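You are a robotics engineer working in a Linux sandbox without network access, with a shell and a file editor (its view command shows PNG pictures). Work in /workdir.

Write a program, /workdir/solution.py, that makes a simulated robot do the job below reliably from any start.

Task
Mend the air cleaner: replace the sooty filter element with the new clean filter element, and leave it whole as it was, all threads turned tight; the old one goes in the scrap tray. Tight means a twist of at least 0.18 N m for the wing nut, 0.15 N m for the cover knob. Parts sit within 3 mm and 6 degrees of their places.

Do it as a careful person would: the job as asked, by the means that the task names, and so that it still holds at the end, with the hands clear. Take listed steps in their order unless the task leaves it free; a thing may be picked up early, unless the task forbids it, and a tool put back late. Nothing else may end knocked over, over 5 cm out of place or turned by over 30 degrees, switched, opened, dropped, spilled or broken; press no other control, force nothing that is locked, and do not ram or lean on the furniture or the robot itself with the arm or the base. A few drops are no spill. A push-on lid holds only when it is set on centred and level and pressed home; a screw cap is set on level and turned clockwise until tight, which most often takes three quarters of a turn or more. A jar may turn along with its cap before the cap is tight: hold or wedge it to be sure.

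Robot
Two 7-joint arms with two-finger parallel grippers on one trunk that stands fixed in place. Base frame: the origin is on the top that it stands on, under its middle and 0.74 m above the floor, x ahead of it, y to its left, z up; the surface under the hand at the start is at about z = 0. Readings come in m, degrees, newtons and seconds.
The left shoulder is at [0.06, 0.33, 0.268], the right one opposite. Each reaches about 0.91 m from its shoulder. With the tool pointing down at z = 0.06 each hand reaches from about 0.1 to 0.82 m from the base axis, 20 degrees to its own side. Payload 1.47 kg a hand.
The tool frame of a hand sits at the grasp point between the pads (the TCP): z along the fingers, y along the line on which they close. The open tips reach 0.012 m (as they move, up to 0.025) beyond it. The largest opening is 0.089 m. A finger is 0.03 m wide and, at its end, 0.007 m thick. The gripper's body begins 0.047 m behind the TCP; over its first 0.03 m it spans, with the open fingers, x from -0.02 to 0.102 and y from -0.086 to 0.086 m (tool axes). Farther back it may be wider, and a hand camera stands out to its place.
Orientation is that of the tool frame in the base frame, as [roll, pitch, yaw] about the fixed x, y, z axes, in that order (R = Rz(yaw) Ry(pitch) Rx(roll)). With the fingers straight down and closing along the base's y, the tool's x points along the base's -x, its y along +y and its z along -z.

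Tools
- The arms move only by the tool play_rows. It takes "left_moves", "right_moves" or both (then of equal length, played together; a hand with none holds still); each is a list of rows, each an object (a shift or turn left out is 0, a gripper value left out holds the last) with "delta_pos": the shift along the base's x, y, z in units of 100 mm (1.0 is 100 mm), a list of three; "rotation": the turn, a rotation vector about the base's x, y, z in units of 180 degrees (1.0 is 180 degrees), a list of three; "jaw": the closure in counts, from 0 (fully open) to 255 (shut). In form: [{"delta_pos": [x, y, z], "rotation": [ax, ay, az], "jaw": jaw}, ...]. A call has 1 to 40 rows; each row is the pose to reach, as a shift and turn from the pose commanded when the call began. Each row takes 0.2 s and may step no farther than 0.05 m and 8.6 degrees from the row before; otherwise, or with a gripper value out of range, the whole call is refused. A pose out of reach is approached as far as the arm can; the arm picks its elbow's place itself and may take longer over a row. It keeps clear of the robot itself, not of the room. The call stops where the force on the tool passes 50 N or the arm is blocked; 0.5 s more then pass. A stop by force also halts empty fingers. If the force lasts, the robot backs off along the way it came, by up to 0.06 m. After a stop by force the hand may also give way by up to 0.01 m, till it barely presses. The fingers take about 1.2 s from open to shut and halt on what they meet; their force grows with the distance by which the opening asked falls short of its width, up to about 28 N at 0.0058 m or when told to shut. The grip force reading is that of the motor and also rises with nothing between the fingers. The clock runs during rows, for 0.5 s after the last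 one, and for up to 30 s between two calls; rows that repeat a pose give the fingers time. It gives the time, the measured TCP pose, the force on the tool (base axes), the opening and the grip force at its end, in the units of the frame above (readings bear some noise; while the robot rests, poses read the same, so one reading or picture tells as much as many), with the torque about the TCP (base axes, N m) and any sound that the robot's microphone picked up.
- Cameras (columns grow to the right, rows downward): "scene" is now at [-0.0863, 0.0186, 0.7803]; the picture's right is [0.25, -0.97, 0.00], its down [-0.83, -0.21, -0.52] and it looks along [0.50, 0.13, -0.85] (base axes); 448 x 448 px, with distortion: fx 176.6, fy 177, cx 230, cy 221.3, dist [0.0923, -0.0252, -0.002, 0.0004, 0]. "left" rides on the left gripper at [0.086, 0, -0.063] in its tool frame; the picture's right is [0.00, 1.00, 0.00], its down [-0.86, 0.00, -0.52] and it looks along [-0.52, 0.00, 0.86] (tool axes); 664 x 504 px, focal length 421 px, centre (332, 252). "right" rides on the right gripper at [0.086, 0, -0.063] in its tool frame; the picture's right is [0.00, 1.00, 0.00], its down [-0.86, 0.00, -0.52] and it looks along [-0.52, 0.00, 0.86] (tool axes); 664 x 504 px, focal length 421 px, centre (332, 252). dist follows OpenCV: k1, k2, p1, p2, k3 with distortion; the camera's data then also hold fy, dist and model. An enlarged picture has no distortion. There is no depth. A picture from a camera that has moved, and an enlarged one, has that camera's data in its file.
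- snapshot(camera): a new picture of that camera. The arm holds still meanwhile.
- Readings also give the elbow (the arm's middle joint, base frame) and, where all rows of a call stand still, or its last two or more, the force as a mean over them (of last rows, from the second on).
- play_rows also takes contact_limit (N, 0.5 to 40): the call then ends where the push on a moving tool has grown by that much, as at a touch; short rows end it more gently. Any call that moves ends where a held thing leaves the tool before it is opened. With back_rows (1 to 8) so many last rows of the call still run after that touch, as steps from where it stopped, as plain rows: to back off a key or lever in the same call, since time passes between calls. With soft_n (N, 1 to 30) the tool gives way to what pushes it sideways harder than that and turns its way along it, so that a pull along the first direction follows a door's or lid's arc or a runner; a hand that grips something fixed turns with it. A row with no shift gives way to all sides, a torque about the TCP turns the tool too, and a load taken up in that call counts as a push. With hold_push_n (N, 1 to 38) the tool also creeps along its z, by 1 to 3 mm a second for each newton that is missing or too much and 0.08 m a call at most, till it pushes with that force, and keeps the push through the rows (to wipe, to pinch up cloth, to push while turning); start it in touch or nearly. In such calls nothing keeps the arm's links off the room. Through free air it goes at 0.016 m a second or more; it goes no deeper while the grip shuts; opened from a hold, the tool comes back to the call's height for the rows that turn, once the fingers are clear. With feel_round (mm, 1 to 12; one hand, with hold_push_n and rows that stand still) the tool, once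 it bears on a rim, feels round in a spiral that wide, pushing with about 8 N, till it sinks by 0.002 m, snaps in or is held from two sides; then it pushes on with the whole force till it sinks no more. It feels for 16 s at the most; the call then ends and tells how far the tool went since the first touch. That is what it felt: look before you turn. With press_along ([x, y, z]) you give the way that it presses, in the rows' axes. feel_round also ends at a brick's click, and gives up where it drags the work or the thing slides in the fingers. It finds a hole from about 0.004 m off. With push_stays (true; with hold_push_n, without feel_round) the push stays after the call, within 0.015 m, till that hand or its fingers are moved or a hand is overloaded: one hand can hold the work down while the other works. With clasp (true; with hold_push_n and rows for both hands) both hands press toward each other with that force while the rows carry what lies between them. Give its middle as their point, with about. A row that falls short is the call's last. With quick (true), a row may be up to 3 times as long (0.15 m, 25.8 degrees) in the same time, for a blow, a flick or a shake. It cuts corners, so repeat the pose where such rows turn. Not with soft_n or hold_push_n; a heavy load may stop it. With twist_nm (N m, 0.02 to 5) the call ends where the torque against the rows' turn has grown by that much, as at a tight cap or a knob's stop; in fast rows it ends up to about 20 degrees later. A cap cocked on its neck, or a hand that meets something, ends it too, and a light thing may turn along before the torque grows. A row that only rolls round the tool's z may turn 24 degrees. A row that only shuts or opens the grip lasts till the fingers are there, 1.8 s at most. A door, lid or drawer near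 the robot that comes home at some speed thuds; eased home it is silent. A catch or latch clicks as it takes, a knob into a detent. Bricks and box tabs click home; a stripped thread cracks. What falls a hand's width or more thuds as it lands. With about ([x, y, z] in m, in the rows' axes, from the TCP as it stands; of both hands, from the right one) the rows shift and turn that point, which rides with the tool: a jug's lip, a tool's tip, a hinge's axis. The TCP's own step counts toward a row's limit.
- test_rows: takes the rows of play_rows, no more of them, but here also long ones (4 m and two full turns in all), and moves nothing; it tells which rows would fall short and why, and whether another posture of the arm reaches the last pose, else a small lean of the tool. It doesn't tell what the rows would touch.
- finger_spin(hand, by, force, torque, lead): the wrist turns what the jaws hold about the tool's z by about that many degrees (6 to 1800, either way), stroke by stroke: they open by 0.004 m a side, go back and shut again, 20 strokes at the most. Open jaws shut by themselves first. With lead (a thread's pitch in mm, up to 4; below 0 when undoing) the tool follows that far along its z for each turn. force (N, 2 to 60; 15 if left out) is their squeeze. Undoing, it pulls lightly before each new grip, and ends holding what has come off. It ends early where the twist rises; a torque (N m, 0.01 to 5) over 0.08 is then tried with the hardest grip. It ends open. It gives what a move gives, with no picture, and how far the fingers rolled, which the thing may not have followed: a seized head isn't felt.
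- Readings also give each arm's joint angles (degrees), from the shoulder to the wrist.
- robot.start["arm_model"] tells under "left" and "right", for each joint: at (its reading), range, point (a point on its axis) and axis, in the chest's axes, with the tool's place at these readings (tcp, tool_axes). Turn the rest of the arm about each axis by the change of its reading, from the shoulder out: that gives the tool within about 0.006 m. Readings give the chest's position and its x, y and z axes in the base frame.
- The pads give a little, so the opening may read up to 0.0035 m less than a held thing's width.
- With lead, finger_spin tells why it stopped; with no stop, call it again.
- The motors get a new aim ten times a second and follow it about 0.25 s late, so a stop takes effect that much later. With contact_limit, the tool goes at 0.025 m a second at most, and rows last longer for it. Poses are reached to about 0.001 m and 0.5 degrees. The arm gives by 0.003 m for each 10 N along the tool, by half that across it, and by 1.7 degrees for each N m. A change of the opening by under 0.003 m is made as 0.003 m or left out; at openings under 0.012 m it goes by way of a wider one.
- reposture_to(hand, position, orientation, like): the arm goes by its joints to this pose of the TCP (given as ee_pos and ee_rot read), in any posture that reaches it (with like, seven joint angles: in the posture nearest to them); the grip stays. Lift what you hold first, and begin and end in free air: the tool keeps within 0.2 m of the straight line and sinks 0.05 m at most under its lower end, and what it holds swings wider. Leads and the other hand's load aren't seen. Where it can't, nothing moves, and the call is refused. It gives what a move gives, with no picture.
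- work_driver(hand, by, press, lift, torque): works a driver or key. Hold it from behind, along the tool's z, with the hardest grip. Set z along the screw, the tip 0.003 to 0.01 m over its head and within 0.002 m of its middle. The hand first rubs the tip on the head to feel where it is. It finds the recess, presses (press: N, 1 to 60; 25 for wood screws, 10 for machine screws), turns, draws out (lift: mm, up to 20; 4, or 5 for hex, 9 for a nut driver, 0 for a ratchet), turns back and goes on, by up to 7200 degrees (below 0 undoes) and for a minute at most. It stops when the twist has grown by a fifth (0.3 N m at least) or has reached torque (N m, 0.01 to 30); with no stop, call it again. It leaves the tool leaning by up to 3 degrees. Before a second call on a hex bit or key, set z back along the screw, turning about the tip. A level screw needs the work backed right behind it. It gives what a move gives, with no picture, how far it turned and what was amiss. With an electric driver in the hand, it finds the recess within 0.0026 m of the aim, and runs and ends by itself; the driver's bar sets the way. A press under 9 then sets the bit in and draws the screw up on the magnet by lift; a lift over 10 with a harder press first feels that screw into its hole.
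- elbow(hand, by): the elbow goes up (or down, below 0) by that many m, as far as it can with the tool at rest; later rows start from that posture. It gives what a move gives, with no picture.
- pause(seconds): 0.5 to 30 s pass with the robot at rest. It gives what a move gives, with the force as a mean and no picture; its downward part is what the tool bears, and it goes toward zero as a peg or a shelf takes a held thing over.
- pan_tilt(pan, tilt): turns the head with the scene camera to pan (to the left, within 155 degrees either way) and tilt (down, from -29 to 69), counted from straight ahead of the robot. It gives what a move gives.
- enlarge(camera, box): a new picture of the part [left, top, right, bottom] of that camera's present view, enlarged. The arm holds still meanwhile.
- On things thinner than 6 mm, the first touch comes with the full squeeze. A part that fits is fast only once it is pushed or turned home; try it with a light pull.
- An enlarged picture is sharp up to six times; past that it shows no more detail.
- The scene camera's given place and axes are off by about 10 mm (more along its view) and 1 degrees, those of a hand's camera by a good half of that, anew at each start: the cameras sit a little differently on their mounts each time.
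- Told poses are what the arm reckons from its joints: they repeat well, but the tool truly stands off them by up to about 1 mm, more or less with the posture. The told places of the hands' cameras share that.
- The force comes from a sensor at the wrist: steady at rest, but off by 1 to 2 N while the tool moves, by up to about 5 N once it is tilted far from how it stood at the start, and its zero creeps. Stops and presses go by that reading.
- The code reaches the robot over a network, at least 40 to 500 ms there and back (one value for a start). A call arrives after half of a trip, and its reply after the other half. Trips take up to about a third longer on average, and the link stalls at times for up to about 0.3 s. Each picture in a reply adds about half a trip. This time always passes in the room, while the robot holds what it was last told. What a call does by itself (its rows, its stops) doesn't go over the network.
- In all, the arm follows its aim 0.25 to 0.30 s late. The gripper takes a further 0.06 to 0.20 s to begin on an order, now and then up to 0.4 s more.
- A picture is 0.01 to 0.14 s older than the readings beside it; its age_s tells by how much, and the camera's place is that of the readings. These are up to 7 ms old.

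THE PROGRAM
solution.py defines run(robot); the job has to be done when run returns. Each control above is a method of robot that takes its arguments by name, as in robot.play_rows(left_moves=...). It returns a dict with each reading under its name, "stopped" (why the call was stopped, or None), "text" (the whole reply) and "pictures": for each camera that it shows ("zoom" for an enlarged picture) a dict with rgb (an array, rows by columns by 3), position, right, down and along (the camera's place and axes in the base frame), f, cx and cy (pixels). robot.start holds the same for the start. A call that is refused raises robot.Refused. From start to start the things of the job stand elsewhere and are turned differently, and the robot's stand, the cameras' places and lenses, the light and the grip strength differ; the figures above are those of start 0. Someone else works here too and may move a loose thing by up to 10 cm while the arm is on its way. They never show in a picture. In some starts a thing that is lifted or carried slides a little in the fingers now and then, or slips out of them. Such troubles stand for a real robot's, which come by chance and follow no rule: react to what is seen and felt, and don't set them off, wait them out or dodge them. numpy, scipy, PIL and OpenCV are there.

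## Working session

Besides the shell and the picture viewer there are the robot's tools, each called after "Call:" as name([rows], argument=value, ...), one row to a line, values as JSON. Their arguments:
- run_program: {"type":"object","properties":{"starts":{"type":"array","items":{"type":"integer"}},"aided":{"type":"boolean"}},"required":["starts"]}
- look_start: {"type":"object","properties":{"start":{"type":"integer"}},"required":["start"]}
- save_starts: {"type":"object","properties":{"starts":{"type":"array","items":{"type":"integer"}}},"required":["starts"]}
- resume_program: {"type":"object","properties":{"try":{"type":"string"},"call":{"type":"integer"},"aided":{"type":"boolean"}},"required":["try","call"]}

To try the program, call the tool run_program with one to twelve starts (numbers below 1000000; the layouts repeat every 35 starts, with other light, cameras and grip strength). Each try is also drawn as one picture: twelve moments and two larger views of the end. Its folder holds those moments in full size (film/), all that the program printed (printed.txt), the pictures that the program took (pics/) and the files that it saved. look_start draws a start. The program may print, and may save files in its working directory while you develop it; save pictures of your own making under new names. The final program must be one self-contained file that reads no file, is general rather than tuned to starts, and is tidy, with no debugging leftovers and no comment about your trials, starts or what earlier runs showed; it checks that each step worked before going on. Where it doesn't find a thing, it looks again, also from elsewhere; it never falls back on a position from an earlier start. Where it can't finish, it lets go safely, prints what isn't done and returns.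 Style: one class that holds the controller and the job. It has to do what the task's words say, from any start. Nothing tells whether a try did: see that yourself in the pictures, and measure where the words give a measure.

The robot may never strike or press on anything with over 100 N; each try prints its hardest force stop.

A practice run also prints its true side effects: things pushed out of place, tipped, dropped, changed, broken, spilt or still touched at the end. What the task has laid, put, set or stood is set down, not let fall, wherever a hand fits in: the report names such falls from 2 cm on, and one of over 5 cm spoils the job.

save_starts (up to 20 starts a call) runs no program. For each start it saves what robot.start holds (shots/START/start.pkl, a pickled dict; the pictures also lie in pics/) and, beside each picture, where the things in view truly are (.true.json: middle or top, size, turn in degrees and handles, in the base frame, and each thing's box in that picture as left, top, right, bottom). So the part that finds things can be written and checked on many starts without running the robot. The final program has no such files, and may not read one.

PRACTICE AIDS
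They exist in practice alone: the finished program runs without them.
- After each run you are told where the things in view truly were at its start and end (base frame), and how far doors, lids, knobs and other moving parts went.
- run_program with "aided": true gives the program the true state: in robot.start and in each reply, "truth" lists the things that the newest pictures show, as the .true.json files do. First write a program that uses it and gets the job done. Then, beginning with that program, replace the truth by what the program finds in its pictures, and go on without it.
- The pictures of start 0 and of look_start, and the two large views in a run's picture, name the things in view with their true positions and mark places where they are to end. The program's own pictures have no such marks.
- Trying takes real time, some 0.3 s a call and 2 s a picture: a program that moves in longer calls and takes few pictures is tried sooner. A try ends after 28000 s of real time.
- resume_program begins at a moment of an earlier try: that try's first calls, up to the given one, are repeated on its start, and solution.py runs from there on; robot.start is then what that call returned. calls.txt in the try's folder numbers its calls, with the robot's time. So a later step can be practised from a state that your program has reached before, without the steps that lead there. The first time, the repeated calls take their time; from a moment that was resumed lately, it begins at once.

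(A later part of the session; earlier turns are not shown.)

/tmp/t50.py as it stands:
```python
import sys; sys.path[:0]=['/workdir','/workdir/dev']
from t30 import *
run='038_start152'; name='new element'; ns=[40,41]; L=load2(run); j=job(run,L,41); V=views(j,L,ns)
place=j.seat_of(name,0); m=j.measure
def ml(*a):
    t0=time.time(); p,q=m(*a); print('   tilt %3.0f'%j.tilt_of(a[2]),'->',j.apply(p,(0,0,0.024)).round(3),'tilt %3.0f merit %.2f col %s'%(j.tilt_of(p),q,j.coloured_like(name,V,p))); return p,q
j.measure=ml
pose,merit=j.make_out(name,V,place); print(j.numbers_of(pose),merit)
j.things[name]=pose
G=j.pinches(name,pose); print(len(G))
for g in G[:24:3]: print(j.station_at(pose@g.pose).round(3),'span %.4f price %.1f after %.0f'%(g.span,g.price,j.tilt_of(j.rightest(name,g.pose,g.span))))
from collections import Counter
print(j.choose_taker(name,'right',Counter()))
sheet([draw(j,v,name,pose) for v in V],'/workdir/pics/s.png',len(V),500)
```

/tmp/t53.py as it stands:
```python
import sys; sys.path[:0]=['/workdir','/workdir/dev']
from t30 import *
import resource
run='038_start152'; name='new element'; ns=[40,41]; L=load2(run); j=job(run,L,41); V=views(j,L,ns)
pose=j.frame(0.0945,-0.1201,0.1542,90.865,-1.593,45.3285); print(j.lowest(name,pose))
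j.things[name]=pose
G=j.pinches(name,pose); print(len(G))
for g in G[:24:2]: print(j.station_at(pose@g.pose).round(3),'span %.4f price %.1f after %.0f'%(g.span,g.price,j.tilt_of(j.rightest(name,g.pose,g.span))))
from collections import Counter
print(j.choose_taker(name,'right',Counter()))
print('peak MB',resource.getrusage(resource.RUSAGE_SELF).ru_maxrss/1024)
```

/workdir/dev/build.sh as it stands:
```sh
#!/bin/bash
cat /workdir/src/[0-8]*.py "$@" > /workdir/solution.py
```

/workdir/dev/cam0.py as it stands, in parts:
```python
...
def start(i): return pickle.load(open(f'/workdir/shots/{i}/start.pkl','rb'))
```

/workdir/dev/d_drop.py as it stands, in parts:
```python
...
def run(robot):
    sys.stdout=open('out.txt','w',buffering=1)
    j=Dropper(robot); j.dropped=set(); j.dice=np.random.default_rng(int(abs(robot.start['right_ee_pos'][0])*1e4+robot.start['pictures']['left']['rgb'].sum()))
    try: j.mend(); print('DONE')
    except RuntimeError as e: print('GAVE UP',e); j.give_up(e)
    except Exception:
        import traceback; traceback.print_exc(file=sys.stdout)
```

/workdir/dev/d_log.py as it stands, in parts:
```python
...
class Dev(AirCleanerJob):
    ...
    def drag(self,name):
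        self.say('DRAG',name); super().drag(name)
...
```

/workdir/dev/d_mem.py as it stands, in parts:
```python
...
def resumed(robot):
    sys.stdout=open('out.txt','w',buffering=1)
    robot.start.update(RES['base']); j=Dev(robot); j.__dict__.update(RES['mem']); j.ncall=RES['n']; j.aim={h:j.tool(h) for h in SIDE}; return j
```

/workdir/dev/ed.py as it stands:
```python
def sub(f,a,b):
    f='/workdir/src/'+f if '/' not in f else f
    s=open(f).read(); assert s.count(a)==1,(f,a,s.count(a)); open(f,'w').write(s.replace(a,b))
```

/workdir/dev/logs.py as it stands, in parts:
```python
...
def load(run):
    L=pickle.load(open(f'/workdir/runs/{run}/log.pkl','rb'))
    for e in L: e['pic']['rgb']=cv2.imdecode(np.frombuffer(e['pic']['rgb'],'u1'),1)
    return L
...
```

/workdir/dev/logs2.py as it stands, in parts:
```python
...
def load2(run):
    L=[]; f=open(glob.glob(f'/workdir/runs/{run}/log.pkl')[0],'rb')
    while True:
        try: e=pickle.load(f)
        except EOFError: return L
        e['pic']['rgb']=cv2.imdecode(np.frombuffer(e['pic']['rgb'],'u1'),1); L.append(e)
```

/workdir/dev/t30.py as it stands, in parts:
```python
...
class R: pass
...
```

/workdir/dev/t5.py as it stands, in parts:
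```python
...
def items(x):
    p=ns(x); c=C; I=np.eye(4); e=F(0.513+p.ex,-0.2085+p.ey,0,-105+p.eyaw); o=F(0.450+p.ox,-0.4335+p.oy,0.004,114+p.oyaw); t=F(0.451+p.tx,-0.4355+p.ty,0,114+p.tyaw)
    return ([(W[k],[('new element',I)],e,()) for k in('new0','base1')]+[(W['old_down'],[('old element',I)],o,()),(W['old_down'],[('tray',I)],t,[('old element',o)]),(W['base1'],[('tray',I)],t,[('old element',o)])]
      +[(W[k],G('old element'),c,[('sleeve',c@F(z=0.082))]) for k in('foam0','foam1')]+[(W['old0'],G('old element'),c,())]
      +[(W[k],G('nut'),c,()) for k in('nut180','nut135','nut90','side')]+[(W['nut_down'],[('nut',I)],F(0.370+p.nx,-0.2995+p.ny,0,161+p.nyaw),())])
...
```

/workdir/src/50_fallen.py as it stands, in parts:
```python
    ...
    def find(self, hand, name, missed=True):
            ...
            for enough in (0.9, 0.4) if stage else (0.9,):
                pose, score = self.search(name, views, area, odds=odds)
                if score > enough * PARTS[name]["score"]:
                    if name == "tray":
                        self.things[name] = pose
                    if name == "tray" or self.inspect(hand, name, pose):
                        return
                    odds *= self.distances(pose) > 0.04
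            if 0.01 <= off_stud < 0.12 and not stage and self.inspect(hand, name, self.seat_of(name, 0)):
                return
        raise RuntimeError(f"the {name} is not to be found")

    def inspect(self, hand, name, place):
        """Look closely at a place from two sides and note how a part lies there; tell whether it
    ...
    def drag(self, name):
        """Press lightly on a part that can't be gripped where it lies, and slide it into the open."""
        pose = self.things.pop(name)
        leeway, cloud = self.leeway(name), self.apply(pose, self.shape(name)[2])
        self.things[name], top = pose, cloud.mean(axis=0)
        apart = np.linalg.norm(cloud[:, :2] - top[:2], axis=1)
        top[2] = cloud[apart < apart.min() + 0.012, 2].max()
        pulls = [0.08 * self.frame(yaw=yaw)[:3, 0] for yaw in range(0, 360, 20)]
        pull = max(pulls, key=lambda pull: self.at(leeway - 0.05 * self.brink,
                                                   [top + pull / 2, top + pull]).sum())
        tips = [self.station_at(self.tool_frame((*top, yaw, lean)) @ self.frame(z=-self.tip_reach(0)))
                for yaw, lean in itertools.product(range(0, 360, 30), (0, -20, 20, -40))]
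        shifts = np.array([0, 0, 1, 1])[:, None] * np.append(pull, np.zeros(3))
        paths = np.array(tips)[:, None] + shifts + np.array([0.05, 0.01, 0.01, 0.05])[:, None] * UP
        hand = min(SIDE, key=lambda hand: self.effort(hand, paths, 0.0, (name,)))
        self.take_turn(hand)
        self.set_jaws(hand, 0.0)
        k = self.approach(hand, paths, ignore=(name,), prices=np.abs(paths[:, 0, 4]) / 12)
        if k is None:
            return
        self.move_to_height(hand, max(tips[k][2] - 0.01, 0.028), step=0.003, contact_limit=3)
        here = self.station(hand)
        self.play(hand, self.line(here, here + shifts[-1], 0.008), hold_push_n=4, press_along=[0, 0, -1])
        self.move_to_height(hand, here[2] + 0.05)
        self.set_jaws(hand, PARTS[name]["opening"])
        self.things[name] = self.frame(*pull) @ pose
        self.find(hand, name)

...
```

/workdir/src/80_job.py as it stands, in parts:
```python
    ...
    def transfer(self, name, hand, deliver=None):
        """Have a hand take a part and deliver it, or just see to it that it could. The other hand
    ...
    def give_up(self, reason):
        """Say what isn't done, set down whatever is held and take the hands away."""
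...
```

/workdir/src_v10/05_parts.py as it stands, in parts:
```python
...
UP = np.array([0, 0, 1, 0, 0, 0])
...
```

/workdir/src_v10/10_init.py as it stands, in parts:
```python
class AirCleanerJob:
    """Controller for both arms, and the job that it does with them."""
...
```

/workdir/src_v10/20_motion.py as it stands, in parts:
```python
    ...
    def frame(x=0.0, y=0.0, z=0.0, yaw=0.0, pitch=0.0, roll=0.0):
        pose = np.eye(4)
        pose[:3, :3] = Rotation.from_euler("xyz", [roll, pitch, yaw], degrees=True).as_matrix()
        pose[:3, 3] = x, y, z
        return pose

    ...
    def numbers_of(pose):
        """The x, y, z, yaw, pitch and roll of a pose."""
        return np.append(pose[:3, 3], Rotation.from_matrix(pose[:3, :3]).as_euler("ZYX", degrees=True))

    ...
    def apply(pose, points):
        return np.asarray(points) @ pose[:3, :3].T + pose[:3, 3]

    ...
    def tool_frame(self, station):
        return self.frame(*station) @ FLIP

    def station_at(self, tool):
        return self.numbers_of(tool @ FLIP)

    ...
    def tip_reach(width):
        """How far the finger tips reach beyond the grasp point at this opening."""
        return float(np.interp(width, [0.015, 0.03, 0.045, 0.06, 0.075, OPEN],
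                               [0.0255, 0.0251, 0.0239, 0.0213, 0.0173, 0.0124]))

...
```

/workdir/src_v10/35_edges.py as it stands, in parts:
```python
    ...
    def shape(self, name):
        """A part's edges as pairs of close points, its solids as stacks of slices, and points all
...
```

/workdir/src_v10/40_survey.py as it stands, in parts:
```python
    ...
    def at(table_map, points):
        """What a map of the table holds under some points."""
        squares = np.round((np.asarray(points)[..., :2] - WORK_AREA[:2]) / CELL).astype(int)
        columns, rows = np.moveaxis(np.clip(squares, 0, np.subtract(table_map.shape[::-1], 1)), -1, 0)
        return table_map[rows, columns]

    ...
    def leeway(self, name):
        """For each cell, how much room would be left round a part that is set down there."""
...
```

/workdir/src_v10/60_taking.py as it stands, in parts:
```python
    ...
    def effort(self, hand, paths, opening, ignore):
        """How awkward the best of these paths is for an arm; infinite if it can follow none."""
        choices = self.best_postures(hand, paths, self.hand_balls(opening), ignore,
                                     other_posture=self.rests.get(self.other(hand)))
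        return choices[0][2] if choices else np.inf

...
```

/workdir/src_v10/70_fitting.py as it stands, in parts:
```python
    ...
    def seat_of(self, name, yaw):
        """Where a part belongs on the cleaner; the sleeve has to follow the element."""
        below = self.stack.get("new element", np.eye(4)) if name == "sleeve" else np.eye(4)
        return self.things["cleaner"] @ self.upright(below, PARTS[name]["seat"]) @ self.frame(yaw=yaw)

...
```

```bash
cd /workdir; tail -60 runs/043_start1021/out.txt | cut -c1-200; echo; sed -n 1,200p dev/d_log.py | cut -c1-220
```

```text
[428 944 1499]    look 49 left [0.2605 0.2703 0.1368 0.     0.     0.2   ]
[428 944 1501] measure new element shift [ 0.  -0.1 -0.6 -0.1  0.   0. ] merit 0.80 err [-0.   0.1 -0.6 -0.1]  1.6s
[429 949 1512]    play l 2  [0.2325 0.2804 0.1844 0.6   ] w 0.0583 0.0 F [ 0.2  0.8 -0.6] Tz 0.0 q [ 77 -92 -41 165 -43 103  67] 
[430 953 1516]    play l 12  [  0.0481  -0.0958   0.2014 -29.2   ] w 0.0583 0.0 F [0.1 0.9 0. ] Tz 0.0 q [139 -10 -45 129  -8  58  69] 
[431 954 1518]    play l 3  [  0.0784  -0.12     0.1076 -46.3   ] w 0.0583 0.0 F [-0.2  0.3 -0.1] Tz 0.02 q [134   9 -47 131  10  43  34] 
[431 954 1518] approach left 2 -> 0 13.8s
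[432 955 1519]    play l 1  [  0.0783  -0.12     0.1078 -46.3   ] w 0.0505 0.1 F [-0.3  0.6  0.2] Tz 0.01 q [134   9 -47 131  10  43  34] 
[434 957 1522]    look 50 left [  0.0783  -0.12     0.1078 -46.3     -0.3     -0.    ]
[434 957 1524] measure nut shift [-0.7 -0.6  0.1  0.1  0.   0. ] merit 0.72 err [ 0.3  0.3  0.1 -0.5]  1.9s
[434 957 1524] LINE UP left nut (array([  0.077,  -0.12 ,   0.028, -46.53 ,   0.   ,  -0.   ]), 'span 0.0160 price 0.0 after 0')
[435 959 1526]    play l 1  [  0.0777  -0.1193   0.1078 -46.8   ] w 0.0505 0.1 F [-0.2  0.9 -0.3] Tz 0.01 q [134   9 -46 131  10  44  34] 
[436 960 1527]    play l 1  [  0.0781  -0.1193   0.0735 -46.7   ] w 0.0505 0.1 F [-0.4  0.9 -0.4] Tz 0.01 q [134  15 -46 132  18  39  28] 
[437 963 1529]    play l 9 {'contact_limit': 6} [  0.0777  -0.1197   0.0279 -46.7   ] w 0.0505 0.1 F [ 0.   0.4 -0.2] Tz 0.01 q [128  22 -39 132  26  33  22] 
[438 965 1532]    play l 1  [  0.0776  -0.1194   0.0276 -46.8   ] w 0.0159 24.0 F [-0.1  0.6 -0.2] Tz 0.01 q [128  22 -39 132  26  33  22] 
[439 967 1536]    play l 8  [  0.0778  -0.1191   0.1085 -46.8   ] w 0.0159 24.2 F [-0.3  0.5 -0.6] Tz 0.0 q [136  10 -49 131  11  44  33] 
[439 967 1536] TAKE left nut True
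[440 975 1562]    play l 7  [  0.0775  -0.1186   0.3728 -46.8   ] w 0.0159 24.3 F [-0.3  0.3 -0.5] Tz 0.01 q [138  -8 -46  99  -5  87  46] 
[441 979 1570]    repo l 0  [ 0.4116  0.4147  0.376  43.    ] w 0.0159 23.7 F [-0.2  0.5 -0.3] Tz 0.01 q [ 16 -23 -25 112  -4  90  36] 
[441 979 1572]    REFUSED reposture_to it found no way there; nothing moved
[442 982 1577]    repo l 0  [ 0.1804  0.6199  0.44   60.1   ] w 0.0159 24.1 F [-0.3  1.  -0.2] Tz 0.01 q [-32 -30 -23 107 -12 102   6] 
[443 985 1581]    play l 6  [-0.0495  0.5793  0.4401 89.9   ] w 0.0159 23.9 F [ 0.   1.  -0.2] Tz 0.0 q [-49 -48 -31 110 -24 111  10] 
[444 988 1585]    play l 6  [-0.0503  0.5796  0.238  89.9   ] w 0.0159 24.0 F [-0.3  0.5 -0.2] Tz 0.01 q [-55 -60 -43 147 -36  86  14] 
[444 988 1585] approach left 48 -> 2 49.4s
[446 989 1588]    look 51 left [-0.0504  0.5795  0.238  89.9    -0.1    -0.1   ]
[446 989 1590] measure nut shift [ 1.  -0.5  0.9  0.6  0.6  0. ] merit 0.68 err [1.2 0.3 0.9 0.5]  1.7s
[446 989 1593] measure nut shift [ 0.  -0.   0.   0.2  0.  -0. ] merit 0.65 err [1.2 0.3 0.9 0.7]  3.6s
[446 989 1593] SET DOWN nut tilt 0 [-0.051  0.579  0.027 89.373 -0.629  0.007]
[447 994 1598]    play l 1  [-0.0503  0.5794  0.2379 89.4   ] w 0.0159 24.2 F [-0.4  0.6 -0.1] Tz 0.0 q [-55 -61 -43 148 -37  86  13] 
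[448 996 1600]    play l 5  [-0.0504  0.5797  0.0625 89.4   ] w 0.0159 23.4 F [-0.5  0.7 -0.3] Tz 0.01 q [-51 -49 -73 163 -62  55  19] 
[449 998 1604]    play l 8 {'contact_limit': 4} [-0.0506  0.5795  0.0334 89.4   ] w 0.0159 23.4 F [ 0.   0.9 -0.1] Tz 0.01 q [-46 -45 -82 163 -68  49  22] 
[450 1000 1606]    play l 6 {'contact_limit': 3} [-0.05    0.5795  0.0279 89.4   ] w 0.0159 23.7 F [-0.4  1.2  0.4] Tz 0.01 q [-44 -44 -84 163 -69  47  23] stopped in row 5 (left hand): the force on t
[451 1002 1608]    play l 1  [-0.05    0.5794  0.0279 89.4   ] w 0.05 0.1 F [-0.5  0.8  0.2] Tz 0.01 q [-44 -44 -84 163 -69  47  23] 
[452 1004 1610]    play l 5  [-0.0505  0.5795  0.0881 89.4   ] w 0.05 0.1 F [ 0.1  0.6 -0.3] Tz 0.0 q [-54 -52 -66 163 -56  60  17] 
[453 1005 1611]    play l 1  [-0.0501  0.5796  0.107  89.4   ] w 0.05 0.0 F [-0.4  0.8 -0.3] Tz 0.01 q [-55 -54 -62 161 -53  64  16] 
[453 1005 1611] SET DOWN -> True
[455 1006 1614]    look 52 left [-0.0501  0.5796  0.1071 89.4    -0.1    -0.1   ]
[455 1006 1615] measure nut shift [ 0.  -0.4  0.  -0.6  0.   0. ] merit 0.76 err [ 1.4  0.   0.  -0.6]  0.9s
[455 1006 1616] DRAG old element
[456 1012 1622]    play l 1  [-0.0501  0.5796  0.107  89.4   ] w 0.0 19.2 F [-0.3  0.8 -0.3] Tz 0.0 q [-55 -54 -62 161 -53  64  16] 
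[456 1012 1628] approach left 48 -> None 5.6s
[456 1012 1630] DRAG old element
[457 1020 1642]    play l 1  [-0.0501  0.5796  0.107  89.4   ] w 0.0 19.7 F [-0.4  1.  -0.2] Tz 0.01 q [-55 -54 -62 161 -53  64  16] 
[457 1020 1649] approach left 48 -> None 7.9s
[457 1020 1651] DRAG old element
[458 1028 1661]    play l 1  [-0.0501  0.5796  0.107  89.4   ] w 0.0 19.7 F [-0.4  0.9 -0.1] Tz 0.01 q [-55 -54 -62 161 -53  64  16] 
[458 1028 1667] approach left 48 -> None 5.7s
[458 1028 1669] DRAG old element
[459 1037 1678]    play l 1  [-0.0501  0.5796  0.107  89.4   ] w 0.0 19.1 F [-0.3  0.9 -0.3] Tz 0.0 q [-55 -54 -62 161 -53  64  16] 
[459 1037 1683] approach left 48 -> None 4.6s
[459 1037 1684] DRAG old element
[460 1045 1694]    play l 1  [-0.0501  0.5796  0.107  89.4   ] w 0.0 19.8 F [-0.3  1.  -0.1] Tz 0.0 q [-55 -54 -62 161 -53  64  16] 
[460 1045 1698] approach left 48 -> None 4.4s
[460 1045 1700] DRAG old element
[461 1053 1709]    play l 1  [-0.0501  0.5796  0.107  89.4   ] w 0.0 18.6 F [-0.4  0.8 -0.3] Tz 0.01 q [-55 -54 -62 161 -53  64  16] 
[461 1053 1714] approach left 48 -> None 4.6s
GAVE UP the old element could not be taken
Not finished: the old element could not be taken. Not put in place: old element, new element, sleeve, plate, nut, cover, knob.
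[462 1060 1723]    play l 7  [-0.0499  0.5798  0.3697 89.4   ] w 0.0 18.9 F [ 0.   0.7 -0.1] Tz 0.0 q [-51 -54 -33 125 -27 102  11] 
[463 1061 1724]    play l 2  [-0.05    0.5797  0.37   89.4   ] w 0.0 20.2 F [-0.2  1.  -0.1] Tz 0.0 q [-51 -54 -33 125 -27 102  11] 
[464 1065 1731]    repo l 0  [ 0.3397  0.6401  0.4604 25.2   ] w 0.0 19.6 F [-0.2  1.1 -0.3] Tz 0.01 q [-146   20  117   84  -18  104   -7] 


import sys,pickle,time
np.set_printoptions(precision=4,suppress=True,linewidth=200)
TRUE={'cleaner':'filter cover','leaflet':'air cleaner leaflet','tray':'scrap tray','new element':'clean filter element','old element':'sooty filter element','sleeve':'foam sleeve','plate':'filter plate','nut':'wing nut',
T0=time.time()
class Dev(AirCleanerJob):
    ncall=0; truth={}; fresh={}; nview=0
    def say(self,*a): print('[%d %.0f %.0f]'%(self.ncall,self.state['time'],time.time()-T0),*a)
    def call(self,control,**a):
        t=time.time()
        try: rep=super().call(control,**a)
        except self.robot.Refused as e:
            self.say('   REFUSED',control,e); raise
        except self.Slipped:
            self.ncall+=1; self.say('SLIPPED in',control); raise
        self.ncall+=1
        if rep.get('truth'):
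            self.fresh={t['name']:t for t in rep['truth'] if 'centre' in t}; self.truth.update(self.fresh)
        if control=='snapshot':
            p=dict(rep['pictures'][a['camera']]); p['rgb']=cv2.imencode('.jpg',p['rgb'],[cv2.IMWRITE_JPEG_QUALITY,98,cv2.IMWRITE_JPEG_SAMPLING_FACTOR,cv2.IMWRITE_JPEG_SAMPLING_FACTOR_444])[1].tobytes()
            self.nview+=1
            with open('log.pkl','ab') as f: pickle.dump(dict(n=self.ncall,hand=a['camera'],pic=p,state={k:v for k,v in self.state.items() if k not in('pictures','arm_model')},truth=rep.get('truth'),mem=self.memory()),f)
            self.say('   look',self.nview-1,a['camera'],self.station(a['camera']))
        elif control=='test_rows': self.say('   test',rep['text'][:200])
        elif control!='pause':
            h=a.get('hand') or ('left' if 'left_moves' in a else 'right')
            extra=[l for l in rep['text'].split('\n') if not l.startswith(('left_','right_','time','chest','head')) and 'joints allow' not in l and l.strip()]
            self.say('  ',control[:4],h[0],len(a.get(h+'_moves',())),{k:v for k,v in a.items() if k not in('hand','left_moves','right_moves','position','orientation','like')} or '',np.array([*self.state[h+'_ee_pos'],self
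        return rep
    def memory(self): return {k:getattr(self,k) for k in('lenses','mounts','wood','bare','brink','things','stack','loads','spans','grasps','rests','aim','hand') if hasattr(self,k)}
    def off(self,name,pose):
        t=self.fresh.get(TRUE[name]) or self.truth.get(TRUE[name])
        if not t: return ''
        c=self.apply(pose,(0,0,t['size'][2]/2))
        return 'err %s %s%s'%(np.round([*(c[:2]-t['centre'][:2])*1000,(pose[2,3]-t['foot_top_z'][0])*1000*(name!='cleaner'),self.wrap(self.yaw_of(pose)-t['yaw'],PARTS[name]['period'])],1),'tilt %s'%t['tilt'] if t['tilt']
    def search(self,name,views,*a,**k):
        t=time.time(); pose,sc=super().search(name,views,*a,**k); self.say('search',name,len(views),self.numbers_of(pose)[:4],'%.2f'%sc,self.off(name,pose),'%.1fs'%(time.time()-t)); return pose,sc
    def measure(self,views,group,pose,reach,*a,**k):
        t=time.time(); p,m=super().measure(views,group,pose,reach,*a,**k); d=self.numbers_of(np.linalg.inv(pose)@p)
        self.say('measure',group[0][0],'shift',np.round([*d[:3]*1000,*d[3:]],1),'merit %.2f'%m,self.off(group[0][0],p@group[0][1]),'%.1fs'%(time.time()-t)); return p,m
    def approach(self,hand,options,*a,**k):
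        t=time.time(); r=super().approach(hand,options,*a,**k); self.say('approach',hand,len(options),'->',r,'%.1fs'%(time.time()-t)); return r
    def tr(self,name):
        t=self.fresh.get(TRUE[name]); return t and 'TRUE %s yaw %s tilt %s'%(t['centre'],t['yaw'],t['tilt'])
    def make_out(self,name,views,place):
        p,m=super().make_out(name,views,place); self.say('MADE OUT',name,self.apply(p,(0,0,PARTS[name]['size'][2]/2)),'yaw %.0f tilt %.0f merit %.2f'%(self.yaw_of(p),self.tilt_of(p),m),self.tr(name)); return p,m
    def line_up(self,hand,name,leans):
        p,g=super().line_up(hand,name,leans)
        self.say('LINE UP',hand,name,None if p is None else (p[2].round(3),'span %.4f price %.1f after %.0f'%(g.span,g.price,self.tilt_of(self.rightest(name,g.pose,g.span))))); return p,g
    def take(self,hand,name,leans):
        r=super().take(hand,name,leans); self.say('TAKE',hand,name,r); return r
    def set_down(self,hand,pose):
        self.say('SET DOWN',self.loads[hand][0],'tilt %.0f'%self.tilt_of(pose),self.station_for(hand,pose).round(3)); r=super().set_down(hand,pose); self.say('SET DOWN ->',r); return r
    def fit(self,hand):
        n=self.loads[hand][0]; r=super().fit(hand); self.say('FIT',n,r); return r
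    def scrap(self,hand):
        r=super().scrap(hand); self.say('SCRAP',r); return r
    def drag(self,name):
        self.say('DRAG',name); super().drag(name)
    def find(self,hand,name,**k):
        self.say('FIND',name); super().find(hand,name,**k); self.say('FOUND',name,'stack' if name in self.stack else '',self.numbers_of(self.place_of(name)).round(3))
```

```bash
cd /workdir; sed -n 428,441p runs/043_start1020/out.txt | cut -c1-230; ls dev; sed -n 1,40p dev/replay.py 2>/dev/null | cut -c1-200
```

```text
[318 715 1090]    play l 6 {'contact_limit': 3} [ 0.5414  0.1288  0.0283 15.3   ] w 0.0303 28.3 F [-0.2 -0.6  0.5] Tz 0.0 q [ 52  31 -31 116  24  39  21] stopped in row 5 (left hand): the force on the tool changed by as much as wa
[319 716 1092]    play l 1  [ 0.5412  0.1298  0.0283 15.3   ] w 0.0459 0.0 F [-0.5 -0.7  0.3] Tz 0.02 q [ 52  31 -31 116  24  39  21] 
[320 718 1093]    play l 5  [ 0.5413  0.1292  0.0887 15.3   ] w 0.0459 0.1 F [-0.5 -0.9  0. ] Tz 0.01 q [ 55  24 -35 115  18  46  25] 
[321 720 1094]    play l 1  [ 0.5416  0.1292  0.1082 14.9   ] w 0.0459 0.1 F [-0.2 -0.9  0.1] Tz 0.01 q [ 55  22 -35 114  17  49  26] 
[321 720 1094] SET DOWN -> True
[323 721 1098]    look 37 left [ 0.5416  0.1295  0.1078 14.8     0.2    -0.    ]
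[323 721 1098] measure knob shift [-0.7  0.9  0.3  1.2  0.   0. ] merit 0.83 err [0.8 1.8 0.3 0.2]  0.5s
[323 721 1099] DRAG nut
[324 726 1104]    play l 1  [ 0.5416  0.1295  0.1078 14.8   ] w 0.0 22.9 F [-0.5 -0.6 -0.1] Tz 0.0 q [ 55  22 -35 114  17  49  26] 
[325 728 1108]    play l 8  [  0.2795   0.2629   0.1077 -29.7   ] w 0.0 22.7 F [-0.1 -0.8 -0.6] Tz -0.04 q [ 53 -24 -34 156 -16  65   4] 
[326 730 1109]    play l 1  [  0.2802   0.2626   0.0926 -29.7   ] w 0.0 22.6 F [-0.5 -0.9 -0.4] Tz -0.04 q [ 53 -21 -34 157 -16  62   3] 
[326 730 1109] approach left 48 -> 46 5.0s
[327 735 1113]    play l 20 {'contact_limit': 3} [  0.2794   0.2628   0.0374 -29.6   ] w 0.0 22.9 F [-0.4 -0.7  0.3] Tz -0.03 q [ 55  -9 -37 160 -12  47  -1] stopped in row 20 (left hand): the force on the tool changed by as much 
[328 736 1116]    play l 11 {'hold_push_n': 4, 'press_along': [0, 0, -1]} [  0.2605   0.2617   0.0391 -29.6   ] w 0.0 23.1 F [-0.3 -0.7 -0.2] Tz -0.03 q [ 54 -13 -35 163 -14  48   3] stops so far: 1, the hardest at 50 N | stopped 
build.sh
cache
cam0.py
d_drop.py
d_flip.py
d_full.py
d_log.py
d_mem.py
d_survey.py
d_sv.py
d_t.py
d_x.py
diag.py
diag2.py
diag3.py
ed.py
eff.py
ends.py
ev0.py
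evi.py
evl.py
evs.py
fits.py
flips.py
held.pkl
held.py
insp.pkl
insp.py
kin0.py
lay.py
lib0.py
logs.py
logs2.py
mk.sh
mkres.py
mock.py
mockall.sh
ov.py
ov2.py
plan.py
sheet.py
show.py
shp.py
sol_v1.py
story.py
sum.sh
t1.py
t10.py
t11.py
t12.py
t13.py
t14.py
t15.py
t16.py
t17.py
t18.py
t19.py
t2.py
t20.py
t3.py
t30.py
t31.py
t32.py
t33.py
t34.py
t35.py
t36.py
t37.py
t38.py
t39.py
t4.py
t40.py
t41.py
t42.py
t43.py
t44.py
t45.py
t46.py
t47.py
t48.py
t49.py
t5.py
t50.py
t51.py
t52.py
t53.py
t6.py
t7.py
t8.py
t9.py
tab2.py
truth.pkl
truth0.pkl
views.py
```

```bash
cd /workdir; sed -n 1,30p dev/logs2.py | cut -c1-220; echo ----; sed -n 1,25p dev/t53.py | cut -c1-220; echo ---; sed -n 1,25p dev/t50.py | cut -c1-220; ls runs/043_start1021 shots | head -60
```

```text
import pickle,numpy as np,cv2,glob
def load2(run):
    L=[]; f=open(glob.glob(f'/workdir/runs/{run}/log.pkl')[0],'rb')
    while True:
        try: e=pickle.load(f)
        except EOFError: return L
        e['pic']['rgb']=cv2.imdecode(np.frombuffer(e['pic']['rgb'],'u1'),1); L.append(e)
----
"""Best false score for small parts in single logged views, with and without a wider occlusion margin."""
from t30 import *
import glob,os
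R_=[]
for run in sorted(os.path.basename(os.path.dirname(f)) for f in glob.glob('/workdir/runs/040*/log.pkl'))[:8]:
    s=int(run.split('start')[1]); L=load2(run)
    r=R(); r.start=pickle.load(open(f'/workdir/shots/{s%35}/start.pkl','rb')); j=S.AirCleanerJob(r)
    C=[n for n,e in enumerate(L) if {'nut','knob'}<=set(e['mem']['things']) and e['hand'] in e['mem']['mounts'] and not any(e['mem']['loads'].values()) and e['state'][e['hand']+'_ee_pos'][2]>0.22]
    fr=j.free_range
    for n in C[:6:2]:
        m=L[n]['mem']; j.__dict__.update(m); j.things=dict(j.things); j.stack=dict(j.stack)
        v=views(j,L,[n])[0]; x,y=v['tool'][:2,3]; o=[]
        for name in('nut','knob'):
            true=j.things.pop(name); last=j.frame(x,y)
            odds=0.7+0.3*j.ramp(j.leeway(name)+S.PARTS[name]['size'][0]/2,0,0.015); odds*=1-0.25*j.ramp(j.distances(last),0.1,0.5)
            for k in(1,5):
                j.free_range=lambda *a:cv2.erode(fr(*a),np.ones((k,k),'u1'))
                od=odds*(j.distances(true)>0.04)*(1-0.3*(j.brink>0.9)*(k>1))
                p,sc=j.search(name,[v],(x-.3,y-.3,x+.3,y+.3),odds=od); q,st=j.search(name,[v],(true[0,3]-.01,true[1,3]-.01,true[0,3]+.01,true[1,3]+.01),odds=odds)
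                o.append('%s k%d false %.2f %s true %.2f'%(name,k,sc,j.project(v,p[None,:3,3])[0].astype(int),st))
            j.things[name]=true
        print(run,n,' | '.join(o),flush=True)
---
from t30 import *
for run,a,b in(('035_start120',53,54),('034_start1',35,36),('034_start12',94,95)):
    s=int(run.split('start')[1]); L=load2(run)
    r=R(); r.start=pickle.load(open(f'/workdir/shots/{s%35}/start.pkl','rb')); j=S.AirCleanerJob(r)
    t=[t for t in L[a]['truth'] if t['name']=='foam sleeve'][0]
    m=L[b]['mem']; j.__dict__.update(m); j.things=dict(j.things); j.stack=dict(j.stack); j.things.pop('sleeve',None); j.stack.pop('sleeve',None)
    ims=[]
    for old in(1,0):
        V=views(j,L,[a,b])
        if old:
            for v in V: v['colours']['foam']=v['colours']['base']
        for seed in range(3):
            x,y=t['centre'][:2]; j.random=np.random.default_rng(seed)
            place,sc=j.search('sleeve',V,(x-.2,y-.2,x+.2,y+.2)); pose,merit=j.make_out('sleeve',V,place)
            print(run,old,seed,'sc %.2f merit %.2f err %.1f tilt %3.0f'%(sc,merit,1000*np.linalg.norm(j.apply(pose,(0,0,.0205))-t['centre']),j.tilt_of(pose)),flush=True)
        ims+=[draw(j,v,'sleeve',pose) for v in V]+[np.dstack([v['colours']['foam']*255]*3).astype('u1') for v in V]
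    sheet(ims,f'/workdir/pics/s_{run}.png',4,440)
runs/043_start1021:
calls.txt
film
film.png
log.pkl
out.txt
pics
printed.txt
solution.py

shots:
0
1
10
11
12
13
139
14
15
152
16
17
18
19
2
20
21
22
23
24
25
26
27
28
29
3
30
31
32
33
34
39
4
5
57
6
69
7
8
9
```

```bash
cd /workdir; dev/build.sh; cat dev/t30.py | cut -c1-200; cat > dev/t54.py <<'E'
from t30 import *
import itertools,time
for run,name in(('043_start1021','old element'),('043_start1016','nut')):
    s=int(run.split('start')[1]); L=load2(run)
    r=R(); r.start=pickle.load(open(f'/workdir/shots/{s%35}/start.pkl','rb')); j=S.AirCleanerJob(r)
    e=L[-1]; j.__dict__.update(e['mem']); j.state.update(e['state']); j.things=dict(j.things)
    if name not in j.things:
        j.things[name]=j.frame(-0.005,-0.058,0.013,-17,0,123)
    print(run,{k:j.numbers_of(v).round(3).tolist() for k,v in j.things.items()})
    pose=j.things.pop(name); leeway,cloud=j.leeway(name),j.apply(pose,j.shape(name)[2]); j.things[name],top=pose,cloud.mean(axis=0)
    apart=np.linalg.norm(cloud[:,:2]-top[:2],axis=1); top[2]=cloud[apart<apart.min()+0.012,2].max()
    pulls=[0.08*j.frame(yaw=yaw)[:3,0] for yaw in range(0,360,20)]
    pulls.sort(key=lambda pull:-j.at(leeway-0.05*j.brink,[top+pull/2,top+pull]).sum())
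    print('top',top)
    for pull in pulls[:4]:
      for lean in(0,-20,20,-40,40,-60):
        tips=[j.station_at(j.tool_frame((*top,yaw,lean))@j.frame(z=-j.tip_reach(0))) for yaw in range(0,360,30)]
        shifts=np.array([0,0,1,1])[:,None]*np.append(pull,np.zeros(3))
        paths=np.array(tips)[:,None]+shifts+np.array([0.05,0.01,0.01,0.05])[:,None]*S.UP
        print(pull.round(3),lean,[round(float(j.effort(h,paths,0.0,(name,))),1) for h in S.SIDE],flush=True)
E
cd dev; time OMP_NUM_THREADS=1 python3 t54.py
```

```text
"""t30.py RUN name looks... : pose search on logged views"""
import sys,pickle,time; sys.path[:0]=['/workdir','/workdir/dev']
import solution as S,numpy as np,cv2
from logs2 import load2
from sheet import sheet
np.set_printoptions(precision=4,suppress=True,linewidth=200)
TRUE={'cleaner':'filter cover','leaflet':'air cleaner leaflet','tray':'scrap tray','new element':'clean filter element','old element':'sooty filter element','sleeve':'foam sleeve','plate':'filter plat
class R: pass
def job(run,L,n):
    s=int(run.split('start')[1]); r=R()
    import glob,os
    f=f'/workdir/shots/{s}/start.pkl'
    r.start=pickle.load(open(f,'rb'))
    j=S.AirCleanerJob(r); j.__dict__.update(L[n]['mem']); j.things=dict(j.things); j.stack=dict(j.stack); return j
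def views(j,L,ns):
    V=[]
    for n in ns:
        e=L[n]; j.state.update(e['state']); j.loads=dict(e['mem']['loads']); V.append(j.view_of(e['hand'],e['pic']))
    return V
def draw(j,v,name,pose,zoom=True):
    im=np.ascontiguousarray(np.clip(v['rgb'],0,255).astype('u1')[...,::-1])
    pts,_=j.shown_edges(v,np.full(v['rays'].shape[:2],9.),[(name,np.eye(4))],pose,[])
    px=j.project(v,j.apply(pose,pts)); c=j.project(v,j.apply(pose,j.shape(name)[2])); m=c.mean(0); h=max(np.ptp(c,axis=0).max()*0.75,40); k=250/h
    A=np.array([[k,0,250-k*m[0]],[0,k,250-k*m[1]]]); im=cv2.warpAffine(im,A,(500,500),flags=cv2.INTER_CUBIC)
    for p in px: cv2.circle(im,tuple(np.round(k*(p-m)+250).astype(int).tolist()),1,(255,0,255),-1)
    return im
if __name__=='__main__':
    run=sys.argv[1].replace('_','_start'); name=sys.argv[2]; ns=list(map(int,sys.argv[3:])); L=load2(run); j=job(run,L,ns[-1])
    j.things.pop(name,None); j.stack.pop(name,None); V=views(j,L,ns)
    t=[t for n in ns for t in (L[n]['truth'] or []) if t['name']==TRUE[name]]; print(t[-1:] )
    x,y=t[-1]['centre'][:2]
    place,sc=j.search(name,V,(x-.2,y-.2,x+.2,y+.2)); print('search',j.numbers_of(place),sc)
    m=j.measure
    def ml(*a):
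        t=time.time(); p,q=m(*a); print('  ',j.numbers_of(a[2]).round(3),'tilt %.0f'%j.tilt_of(a[2]),'->',j.apply(p,(0,0,S.PARTS[name]['size'][2]/2)),'tilt %.0f low %.4f merit %.2f %.1fs'%(j.tilt_of(p
    j.measure=ml
    t=time.time(); pose,merit=j.make_out(name,V,place); print(j.numbers_of(pose),merit,time.time()-t)
    t=time.time(); G=j.pinches(name,pose) if j.fallen(pose) else []; print(len(G),'%.1fs'%(time.time()-t))
    for g in G[:24:3]: print(j.station_at(pose@g.pose).round(3),'span %.4f price %.1f after %.0f'%(g.span,g.price,j.tilt_of(j.rightest(name,g.pose,g.span))))
    sheet([draw(j,v,name,pose) for v in V],'/workdir/pics/s.png',len(V),500)
043_start1021 {'cleaner': [0.1, 0.18, 0.0, 89.791, 0.0, 0.0], 'leaflet': [-0.172, 0.288, 0.0, 96.0, 0.0, 0.0], 'tray': [0.205, -0.211, 0.0, 78.0, 0.0, 0.0], 'next bench': [-0.49, 0.181, 0.0, 90.0, 0.0, 0.0], 'knob': [0.251, 0.14, 0.0, 44.726, 0.0, 0.0], 'cover': [-0.091, -0.161, 0.0, 135.475, 0.0, 0.0], 'plate': [0.22, 0.55, 0.0, -179.827, 0.0, 0.0], 'sleeve': [0.06, 0.6, 0.0, -89.618, 0.0, 0.0], 'old element': [0.102, -0.006, 0.027, -92.416, 2.785, 98.26], 'new element': [0.26, 0.27, 0.0, 179.887, 0.0, 0.0], 'nut': [-0.05, 0.58, 0.0, 90.0, 0.0, 0.0]}
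top [ 0.0773 -0.0045  0.0432]
[ 0.075 -0.027  0.   ] 0 [inf, inf]
[ 0.075 -0.027  0.   ] -20 [inf, inf]
[ 0.075 -0.027  0.   ] 20 [inf, inf]
[ 0.075 -0.027  0.   ] -40 [inf, inf]
[ 0.075 -0.027  0.   ] 40 [inf, inf]
[ 0.075 -0.027  0.   ] -60 [10.1, 10.1]
[ 0.061 -0.051  0.   ] 0 [inf, inf]
[ 0.061 -0.051  0.   ] -20 [inf, inf]
[ 0.061 -0.051  0.   ] 20 [inf, inf]
[ 0.061 -0.051  0.   ] -40 [inf, inf]
[ 0.061 -0.051  0.   ] 40 [inf, inf]
[ 0.061 -0.051  0.   ] -60 [10.5, 10.5]
[0.08 0.   0.  ] 0 [inf, inf]
[0.08 0.   0.  ] -20 [inf, inf]
[0.08 0.   0.  ] 20 [inf, inf]
[0.08 0.   0.  ] -40 [inf, inf]
[0.08 0.   0.  ] 40 [inf, inf]
[0.08 0.   0.  ] -60 [10.1, 10.1]
[0.075 0.027 0.   ] 0 [inf, inf]
[0.075 0.027 0.   ] -20 [inf, inf]
[0.075 0.027 0.   ] 20 [inf, inf]
[0.075 0.027 0.   ] -40 [inf, inf]
[0.075 0.027 0.   ] 40 [inf, inf]
[0.075 0.027 0.   ] -60 [10.1, 10.1]
043_start1016 {'cleaner': [0.15, 0.17, 0.0, 89.995, 0.0, 0.0], 'leaflet': [0.38, 0.152, 0.0, -68.0, 0.0, 0.0], 'tray': [0.285, 0.545, 0.0, 72.0, 0.0, 0.0], 'new element': [-0.005, 0.477, 0.0, 138.0, 0.0, 0.0], 'next bench': [0.752, 0.159, 0.0, -90.61, 0.0, 0.0], 'knob': [0.151, 0.009, 0.0, -44.496, 0.0, 0.0], 'cover': [0.23, -0.1, 0.0, 45.246, 0.0, 0.0], 'nut': [-0.005, -0.058, 0.013, -17.0, 0.0, 123.0]}
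top [-0.0073 -0.0656  0.0199]
[ 0.014 -0.079  0.   ] 0 [inf, inf]
[ 0.014 -0.079  0.   ] -20 [inf, inf]
[ 0.014 -0.079  0.   ] 20 [inf, inf]
[ 0.014 -0.079  0.   ] -40 [11.6, 11.9]
[ 0.014 -0.079  0.   ] 40 [11.3, 12.0]
[ 0.014 -0.079  0.   ] -60 [9.8, 12.6]
[ 0.04  -0.069  0.   ] 0 [inf, inf]
[ 0.04  -0.069  0.   ] -20 [inf, inf]
[ 0.04  -0.069  0.   ] 20 [inf, inf]
[ 0.04  -0.069  0.   ] -40 [12.1, 13.2]
[ 0.04  -0.069  0.   ] 40 [11.8, 12.8]
[ 0.04  -0.069  0.   ] -60 [10.5, 10.3]
[-0.014 -0.079  0.   ] 0 [inf, inf]
[-0.014 -0.079  0.   ] -20 [inf, inf]
[-0.014 -0.079  0.   ] 20 [inf, inf]
[-0.014 -0.079  0.   ] -40 [12.0, 11.8]
[-0.014 -0.079  0.   ] 40 [11.9, 11.6]
[-0.014 -0.079  0.   ] -60 [10.1, 9.8]
[ 0.061 -0.051  0.   ] 0 [inf, inf]
[ 0.061 -0.051  0.   ] -20 [inf, inf]
[ 0.061 -0.051  0.   ] 20 [inf, inf]
[ 0.061 -0.051  0.   ] -40 [12.0, 14.4]
[ 0.061 -0.051  0.   ] 40 [11.8, 13.2]
[ 0.061 -0.051  0.   ] -60 [10.5, 10.2]
real	0m18.090s
user	0m16.720s
sys	0m0.704s
```

```bash
cd /workdir; cat dev/mkres.py | cut -c1-250; echo ----; cat dev/d_mem.py | cut -c1-250 | head -20; echo ---; cat dev/mk.sh; tail -5 runs/043_start1021/calls.txt | cut -c1-150; grep -n "look\|DRAG\|FOUND" runs/043_start1016/out.txt | tail -14 | cut -c1-150
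```

```text
"""mkres.py RUN LOOK -> dev/d_mem.py, prints the call to resume from"""
import sys,pickle,base64,zlib,re,glob; sys.path[:0]=['/workdir','/workdir/dev']
from logs2 import load2
run,n=sys.argv[1],int(sys.argv[2]); L=load2(run); e=L[n]; s=int(run.split('start')[1])
try: base=pickle.load(open(f'/workdir/runs/{run}/base.pkl','rb'))
except FileNotFoundError:
    st=pickle.load(open(f'/workdir/shots/{s}/start.pkl','rb')); base={k:st[k] for k in('arm_model','chest axes','chest position')}
blob=base64.b64encode(zlib.compress(pickle.dumps(dict(mem=e['mem'],base=base,n=e['n']-1)))).decode()
open('/workdir/dev/d_mem.py','w').write('''
import base64,zlib
RES=pickle.loads(zlib.decompress(base64.b64decode(%r)))
def resumed(robot):
    sys.stdout=open('out.txt','w',buffering=1)
    robot.start.update(RES['base']); j=Dev(robot); j.__dict__.update(RES['mem']); j.ncall=RES['n']; j.aim={h:j.tool(h) for h in SIDE}; return j
'''%blob)
print('resume',run,'at call',e['n']-1,'hand',e['hand'],'loads',{h:l and l[0] for h,l in e['mem']['loads'].items()},'stack',list(e['mem']['stack']),'things',list(e['mem']['things']))
----

import base64,zlib
RES=pickle.loads(zlib.decompress(base64.b64decode('eJztnQdYE0kbx1GwYffUu8OGig17x0JerFE5OeWzV4poRBAQsItYUQ879nr2Lnr28wxSBBu9qYBgF+z1RMSPLJlcjJtkk2yyibzv84x/3N3szs785r8zs8muv8k6++JGVMwJahxo7O7iHiT6o6Sby2RvF2/qbxM3l/E+QYHVJ/u6e85oMdbZY4pLC3dfN5+JjlOmOM4
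def resumed(robot):
    sys.stdout=open('out.txt','w',buffering=1)
    robot.start.update(RES['base']); j=Dev(robot); j.__dict__.update(RES['mem']); j.ncall=RES['n']; j.aim={h:j.tool(h) for h in SIDE}; return j
---
#!/bin/bash
cat /workdir/dev/lib0.py - > /workdir/solution.py
460 1044.8 s play_rows
461 1052.7 s play_rows
462 1060.0 s play_rows
463 1061.2 s play_rows
464 1065.3 s reposture_to
642:[456 1033 1817]    look 60 left [  0.0073  -0.0855   0.1984 -90.1      0.1      0.    ]
646:[460 1039 1825]    look 61 left [ 0.1268 -0.0565  0.1179  0.1    -0.1     0.1   ]
661:[460 1039 1841] FOUND nut  [  -0.003   -0.051    0.014  163.185    0.171 -122.943]
665:[463 1060 1863]    look 62 left [  0.1002  -0.1103   0.1175 -30.1      0.       0.1   ]
669:[467 1065 1869]    look 63 left [  -0.0624   -0.1552    0.1183 -119.8       0.        0.    ]
684:[467 1065 1892] FOUND nut  [ -0.002  -0.051   0.013 -18.219   0.33  118.893]
685:[467 1065 1895] DRAG nut
688:[468 1084 1925] DRAG nut
691:[469 1093 1955] DRAG nut
694:[470 1103 1977] DRAG nut
697:[471 1113 1997] DRAG nut
700:[472 1122 2017] DRAG nut
703:[473 1132 2039] DRAG nut
706:[474 1142 2058] DRAG nut
```

```bash
cd /workdir; python3 - <<'E'
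import sys; sys.path.insert(0,'/workdir/dev')
from ed import sub
sub('50_fallen.py','itertools.product(range(0, 360, 30), (0, -20, 20, -40))]','itertools.product(range(0, 360, 30), (0, -20, 20, -40, -60))]')
sub('50_fallen.py','''            if 0.01 <= off_stud < 0.12 and not stage and self.inspect(hand, name, self.seat_of(name, 0)):
                return
''','''            on_top = 0.01 <= off_stud < np.inf and stage == int(off_stud > 0.12)
            if on_top and self.inspect(hand, name, self.seat_of(name, 0)):
                return
''')
E
sed -n 18,50p src/50_fallen.py
```

```text
    def find(self, hand, name, missed=True):
        """Look for a thing: where it was, unless it has been missed there, then round about, then
        all over the table. It is likelier to lie near its last place, and where the table was bare."""
        last = self.place_of(name)
        self.forget(name)
        if not missed and last[2, 3] < ALOFT and self.inspect(hand, name, self.upright(last)):
            return
        x, y = last[:2, 3]
        views, area = [], (x - 0.3, y - 0.3, x + 0.3, y + 0.3)
        odds = 0.7 + 0.3 * self.ramp(self.leeway(name) + PARTS[name]["size"][0] / 2, 0, 0.015)
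        odds *= 1 - 0.25 * self.ramp(self.distances(last), 0.1, 0.5)
        off_stud = np.inf if name == "tray" else np.linalg.norm(self.things["cleaner"][:2, 3] - (x, y))
        if off_stud < 0.01 and self.inspect(hand, name, self.seat_of(name, 0)):
            return
        for stage in range(2 + len(OUTLOOKS) * (not self.holder())):
            if stage < 2:
                self.take_turn(hand)
                views += self.look_from_above(hand, last, 0.26 + 0.12 * stage, views)
            else:
                views += self.outlooks(OUTLOOKS[stage - 2])
                area = WORK_AREA
            for enough in (0.9, 0.4) if stage else (0.9,):
                pose, score = self.search(name, views, area, odds=odds)
                if score > enough * PARTS[name]["score"]:
                    if name == "tray":
                        self.things[name] = pose
                    if name == "tray" or self.inspect(hand, name, pose):
                        return
                    odds *= self.distances(pose) > 0.04
            on_top = 0.01 <= off_stud < np.inf and stage == int(off_stud > 0.12)
            if on_top and self.inspect(hand, name, self.seat_of(name, 0)):
                return
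        raise RuntimeError(f"the {name} is not to be found")
```

Call:
save_starts(starts=[1021,1016])

```text
shots/1021: start.pkl, pics/000_scene.true.json, pics/000_right.true.json, pics/000_left.true.json
shots/1016: start.pkl, pics/000_scene.true.json, pics/000_right.true.json, pics/000_left.true.json
```

```bash
cd /workdir; dev/build.sh; cd dev; python3 mkres.py 043_start1021 52; cat > d_x.py <<'E'

def run(robot):
    j=resumed(robot)
    try: j.drag('old element'); j.transfer('old element','right',j.scrap); print('DONE')
    except RuntimeError as e: print('GAVE UP',e); j.give_up(e)
    except Exception:
        import traceback; traceback.print_exc(file=sys.stdout)
E
cd ..; dev/build.sh dev/d_log.py dev/d_mem.py dev/d_x.py; sed -n 452,457p runs/043_start1021/calls.txt
```

```text
resume 043_start1021 at call 454 hand left loads {'left': None, 'right': None} stack [] things ['cleaner', 'leaflet', 'tray', 'next bench', 'knob', 'cover', 'plate', 'sleeve', 'old element', 'new element', 'nut']
452 1003.8 s play_rows
453 1004.9 s play_rows
454 1006.2 s pause
455 1006.5 s snapshot
456 1011.9 s play_rows
457 1020.1 s play_rows
```

Call:
resume_program(try="043_start1021", call=455, aided=true)

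```text
start 1021: the program ran to its end; ended at 1805 s after 270 calls; force stops 0; side effects: cleaner sooty was dropped, not set down; picture: runs/045_start1021/film.png
truly, at the start (base frame, m): clean filter element middle [0.232, 0.016, 0.024], turned 167.0 degrees; filter cover middle [0.1, 0.18, 0.123], turned 90.0 degrees; cover knob middle [0.1, 0.18, 0.176], turned 90.0 degrees; scrap tray top [0.206, -0.211, 0.004], turned 70.0 degrees; scrap tray middle [0.206, -0.211, 0.013], turned 70.0 degrees
truly, at the end (base frame, m): clean filter element middle [0.26, 0.27, 0.024], turned -180.0 degrees; foam sleeve middle [0.059, 0.6, 0.021], turned -89.0 degrees; filter plate middle [0.22, 0.55, 0.007], turned -180.0 degrees; filter cover middle [-0.091, -0.161, 0.045], turned 135.0 degrees; cover knob middle [0.251, 0.14, 0.009], turned -75.0 degrees; sooty filter element middle [0.077, -0.006, 0.023], turned -86.0 degrees; scrap tray top [0.207, -0.211, 0.004], turned 70.0 degrees
```

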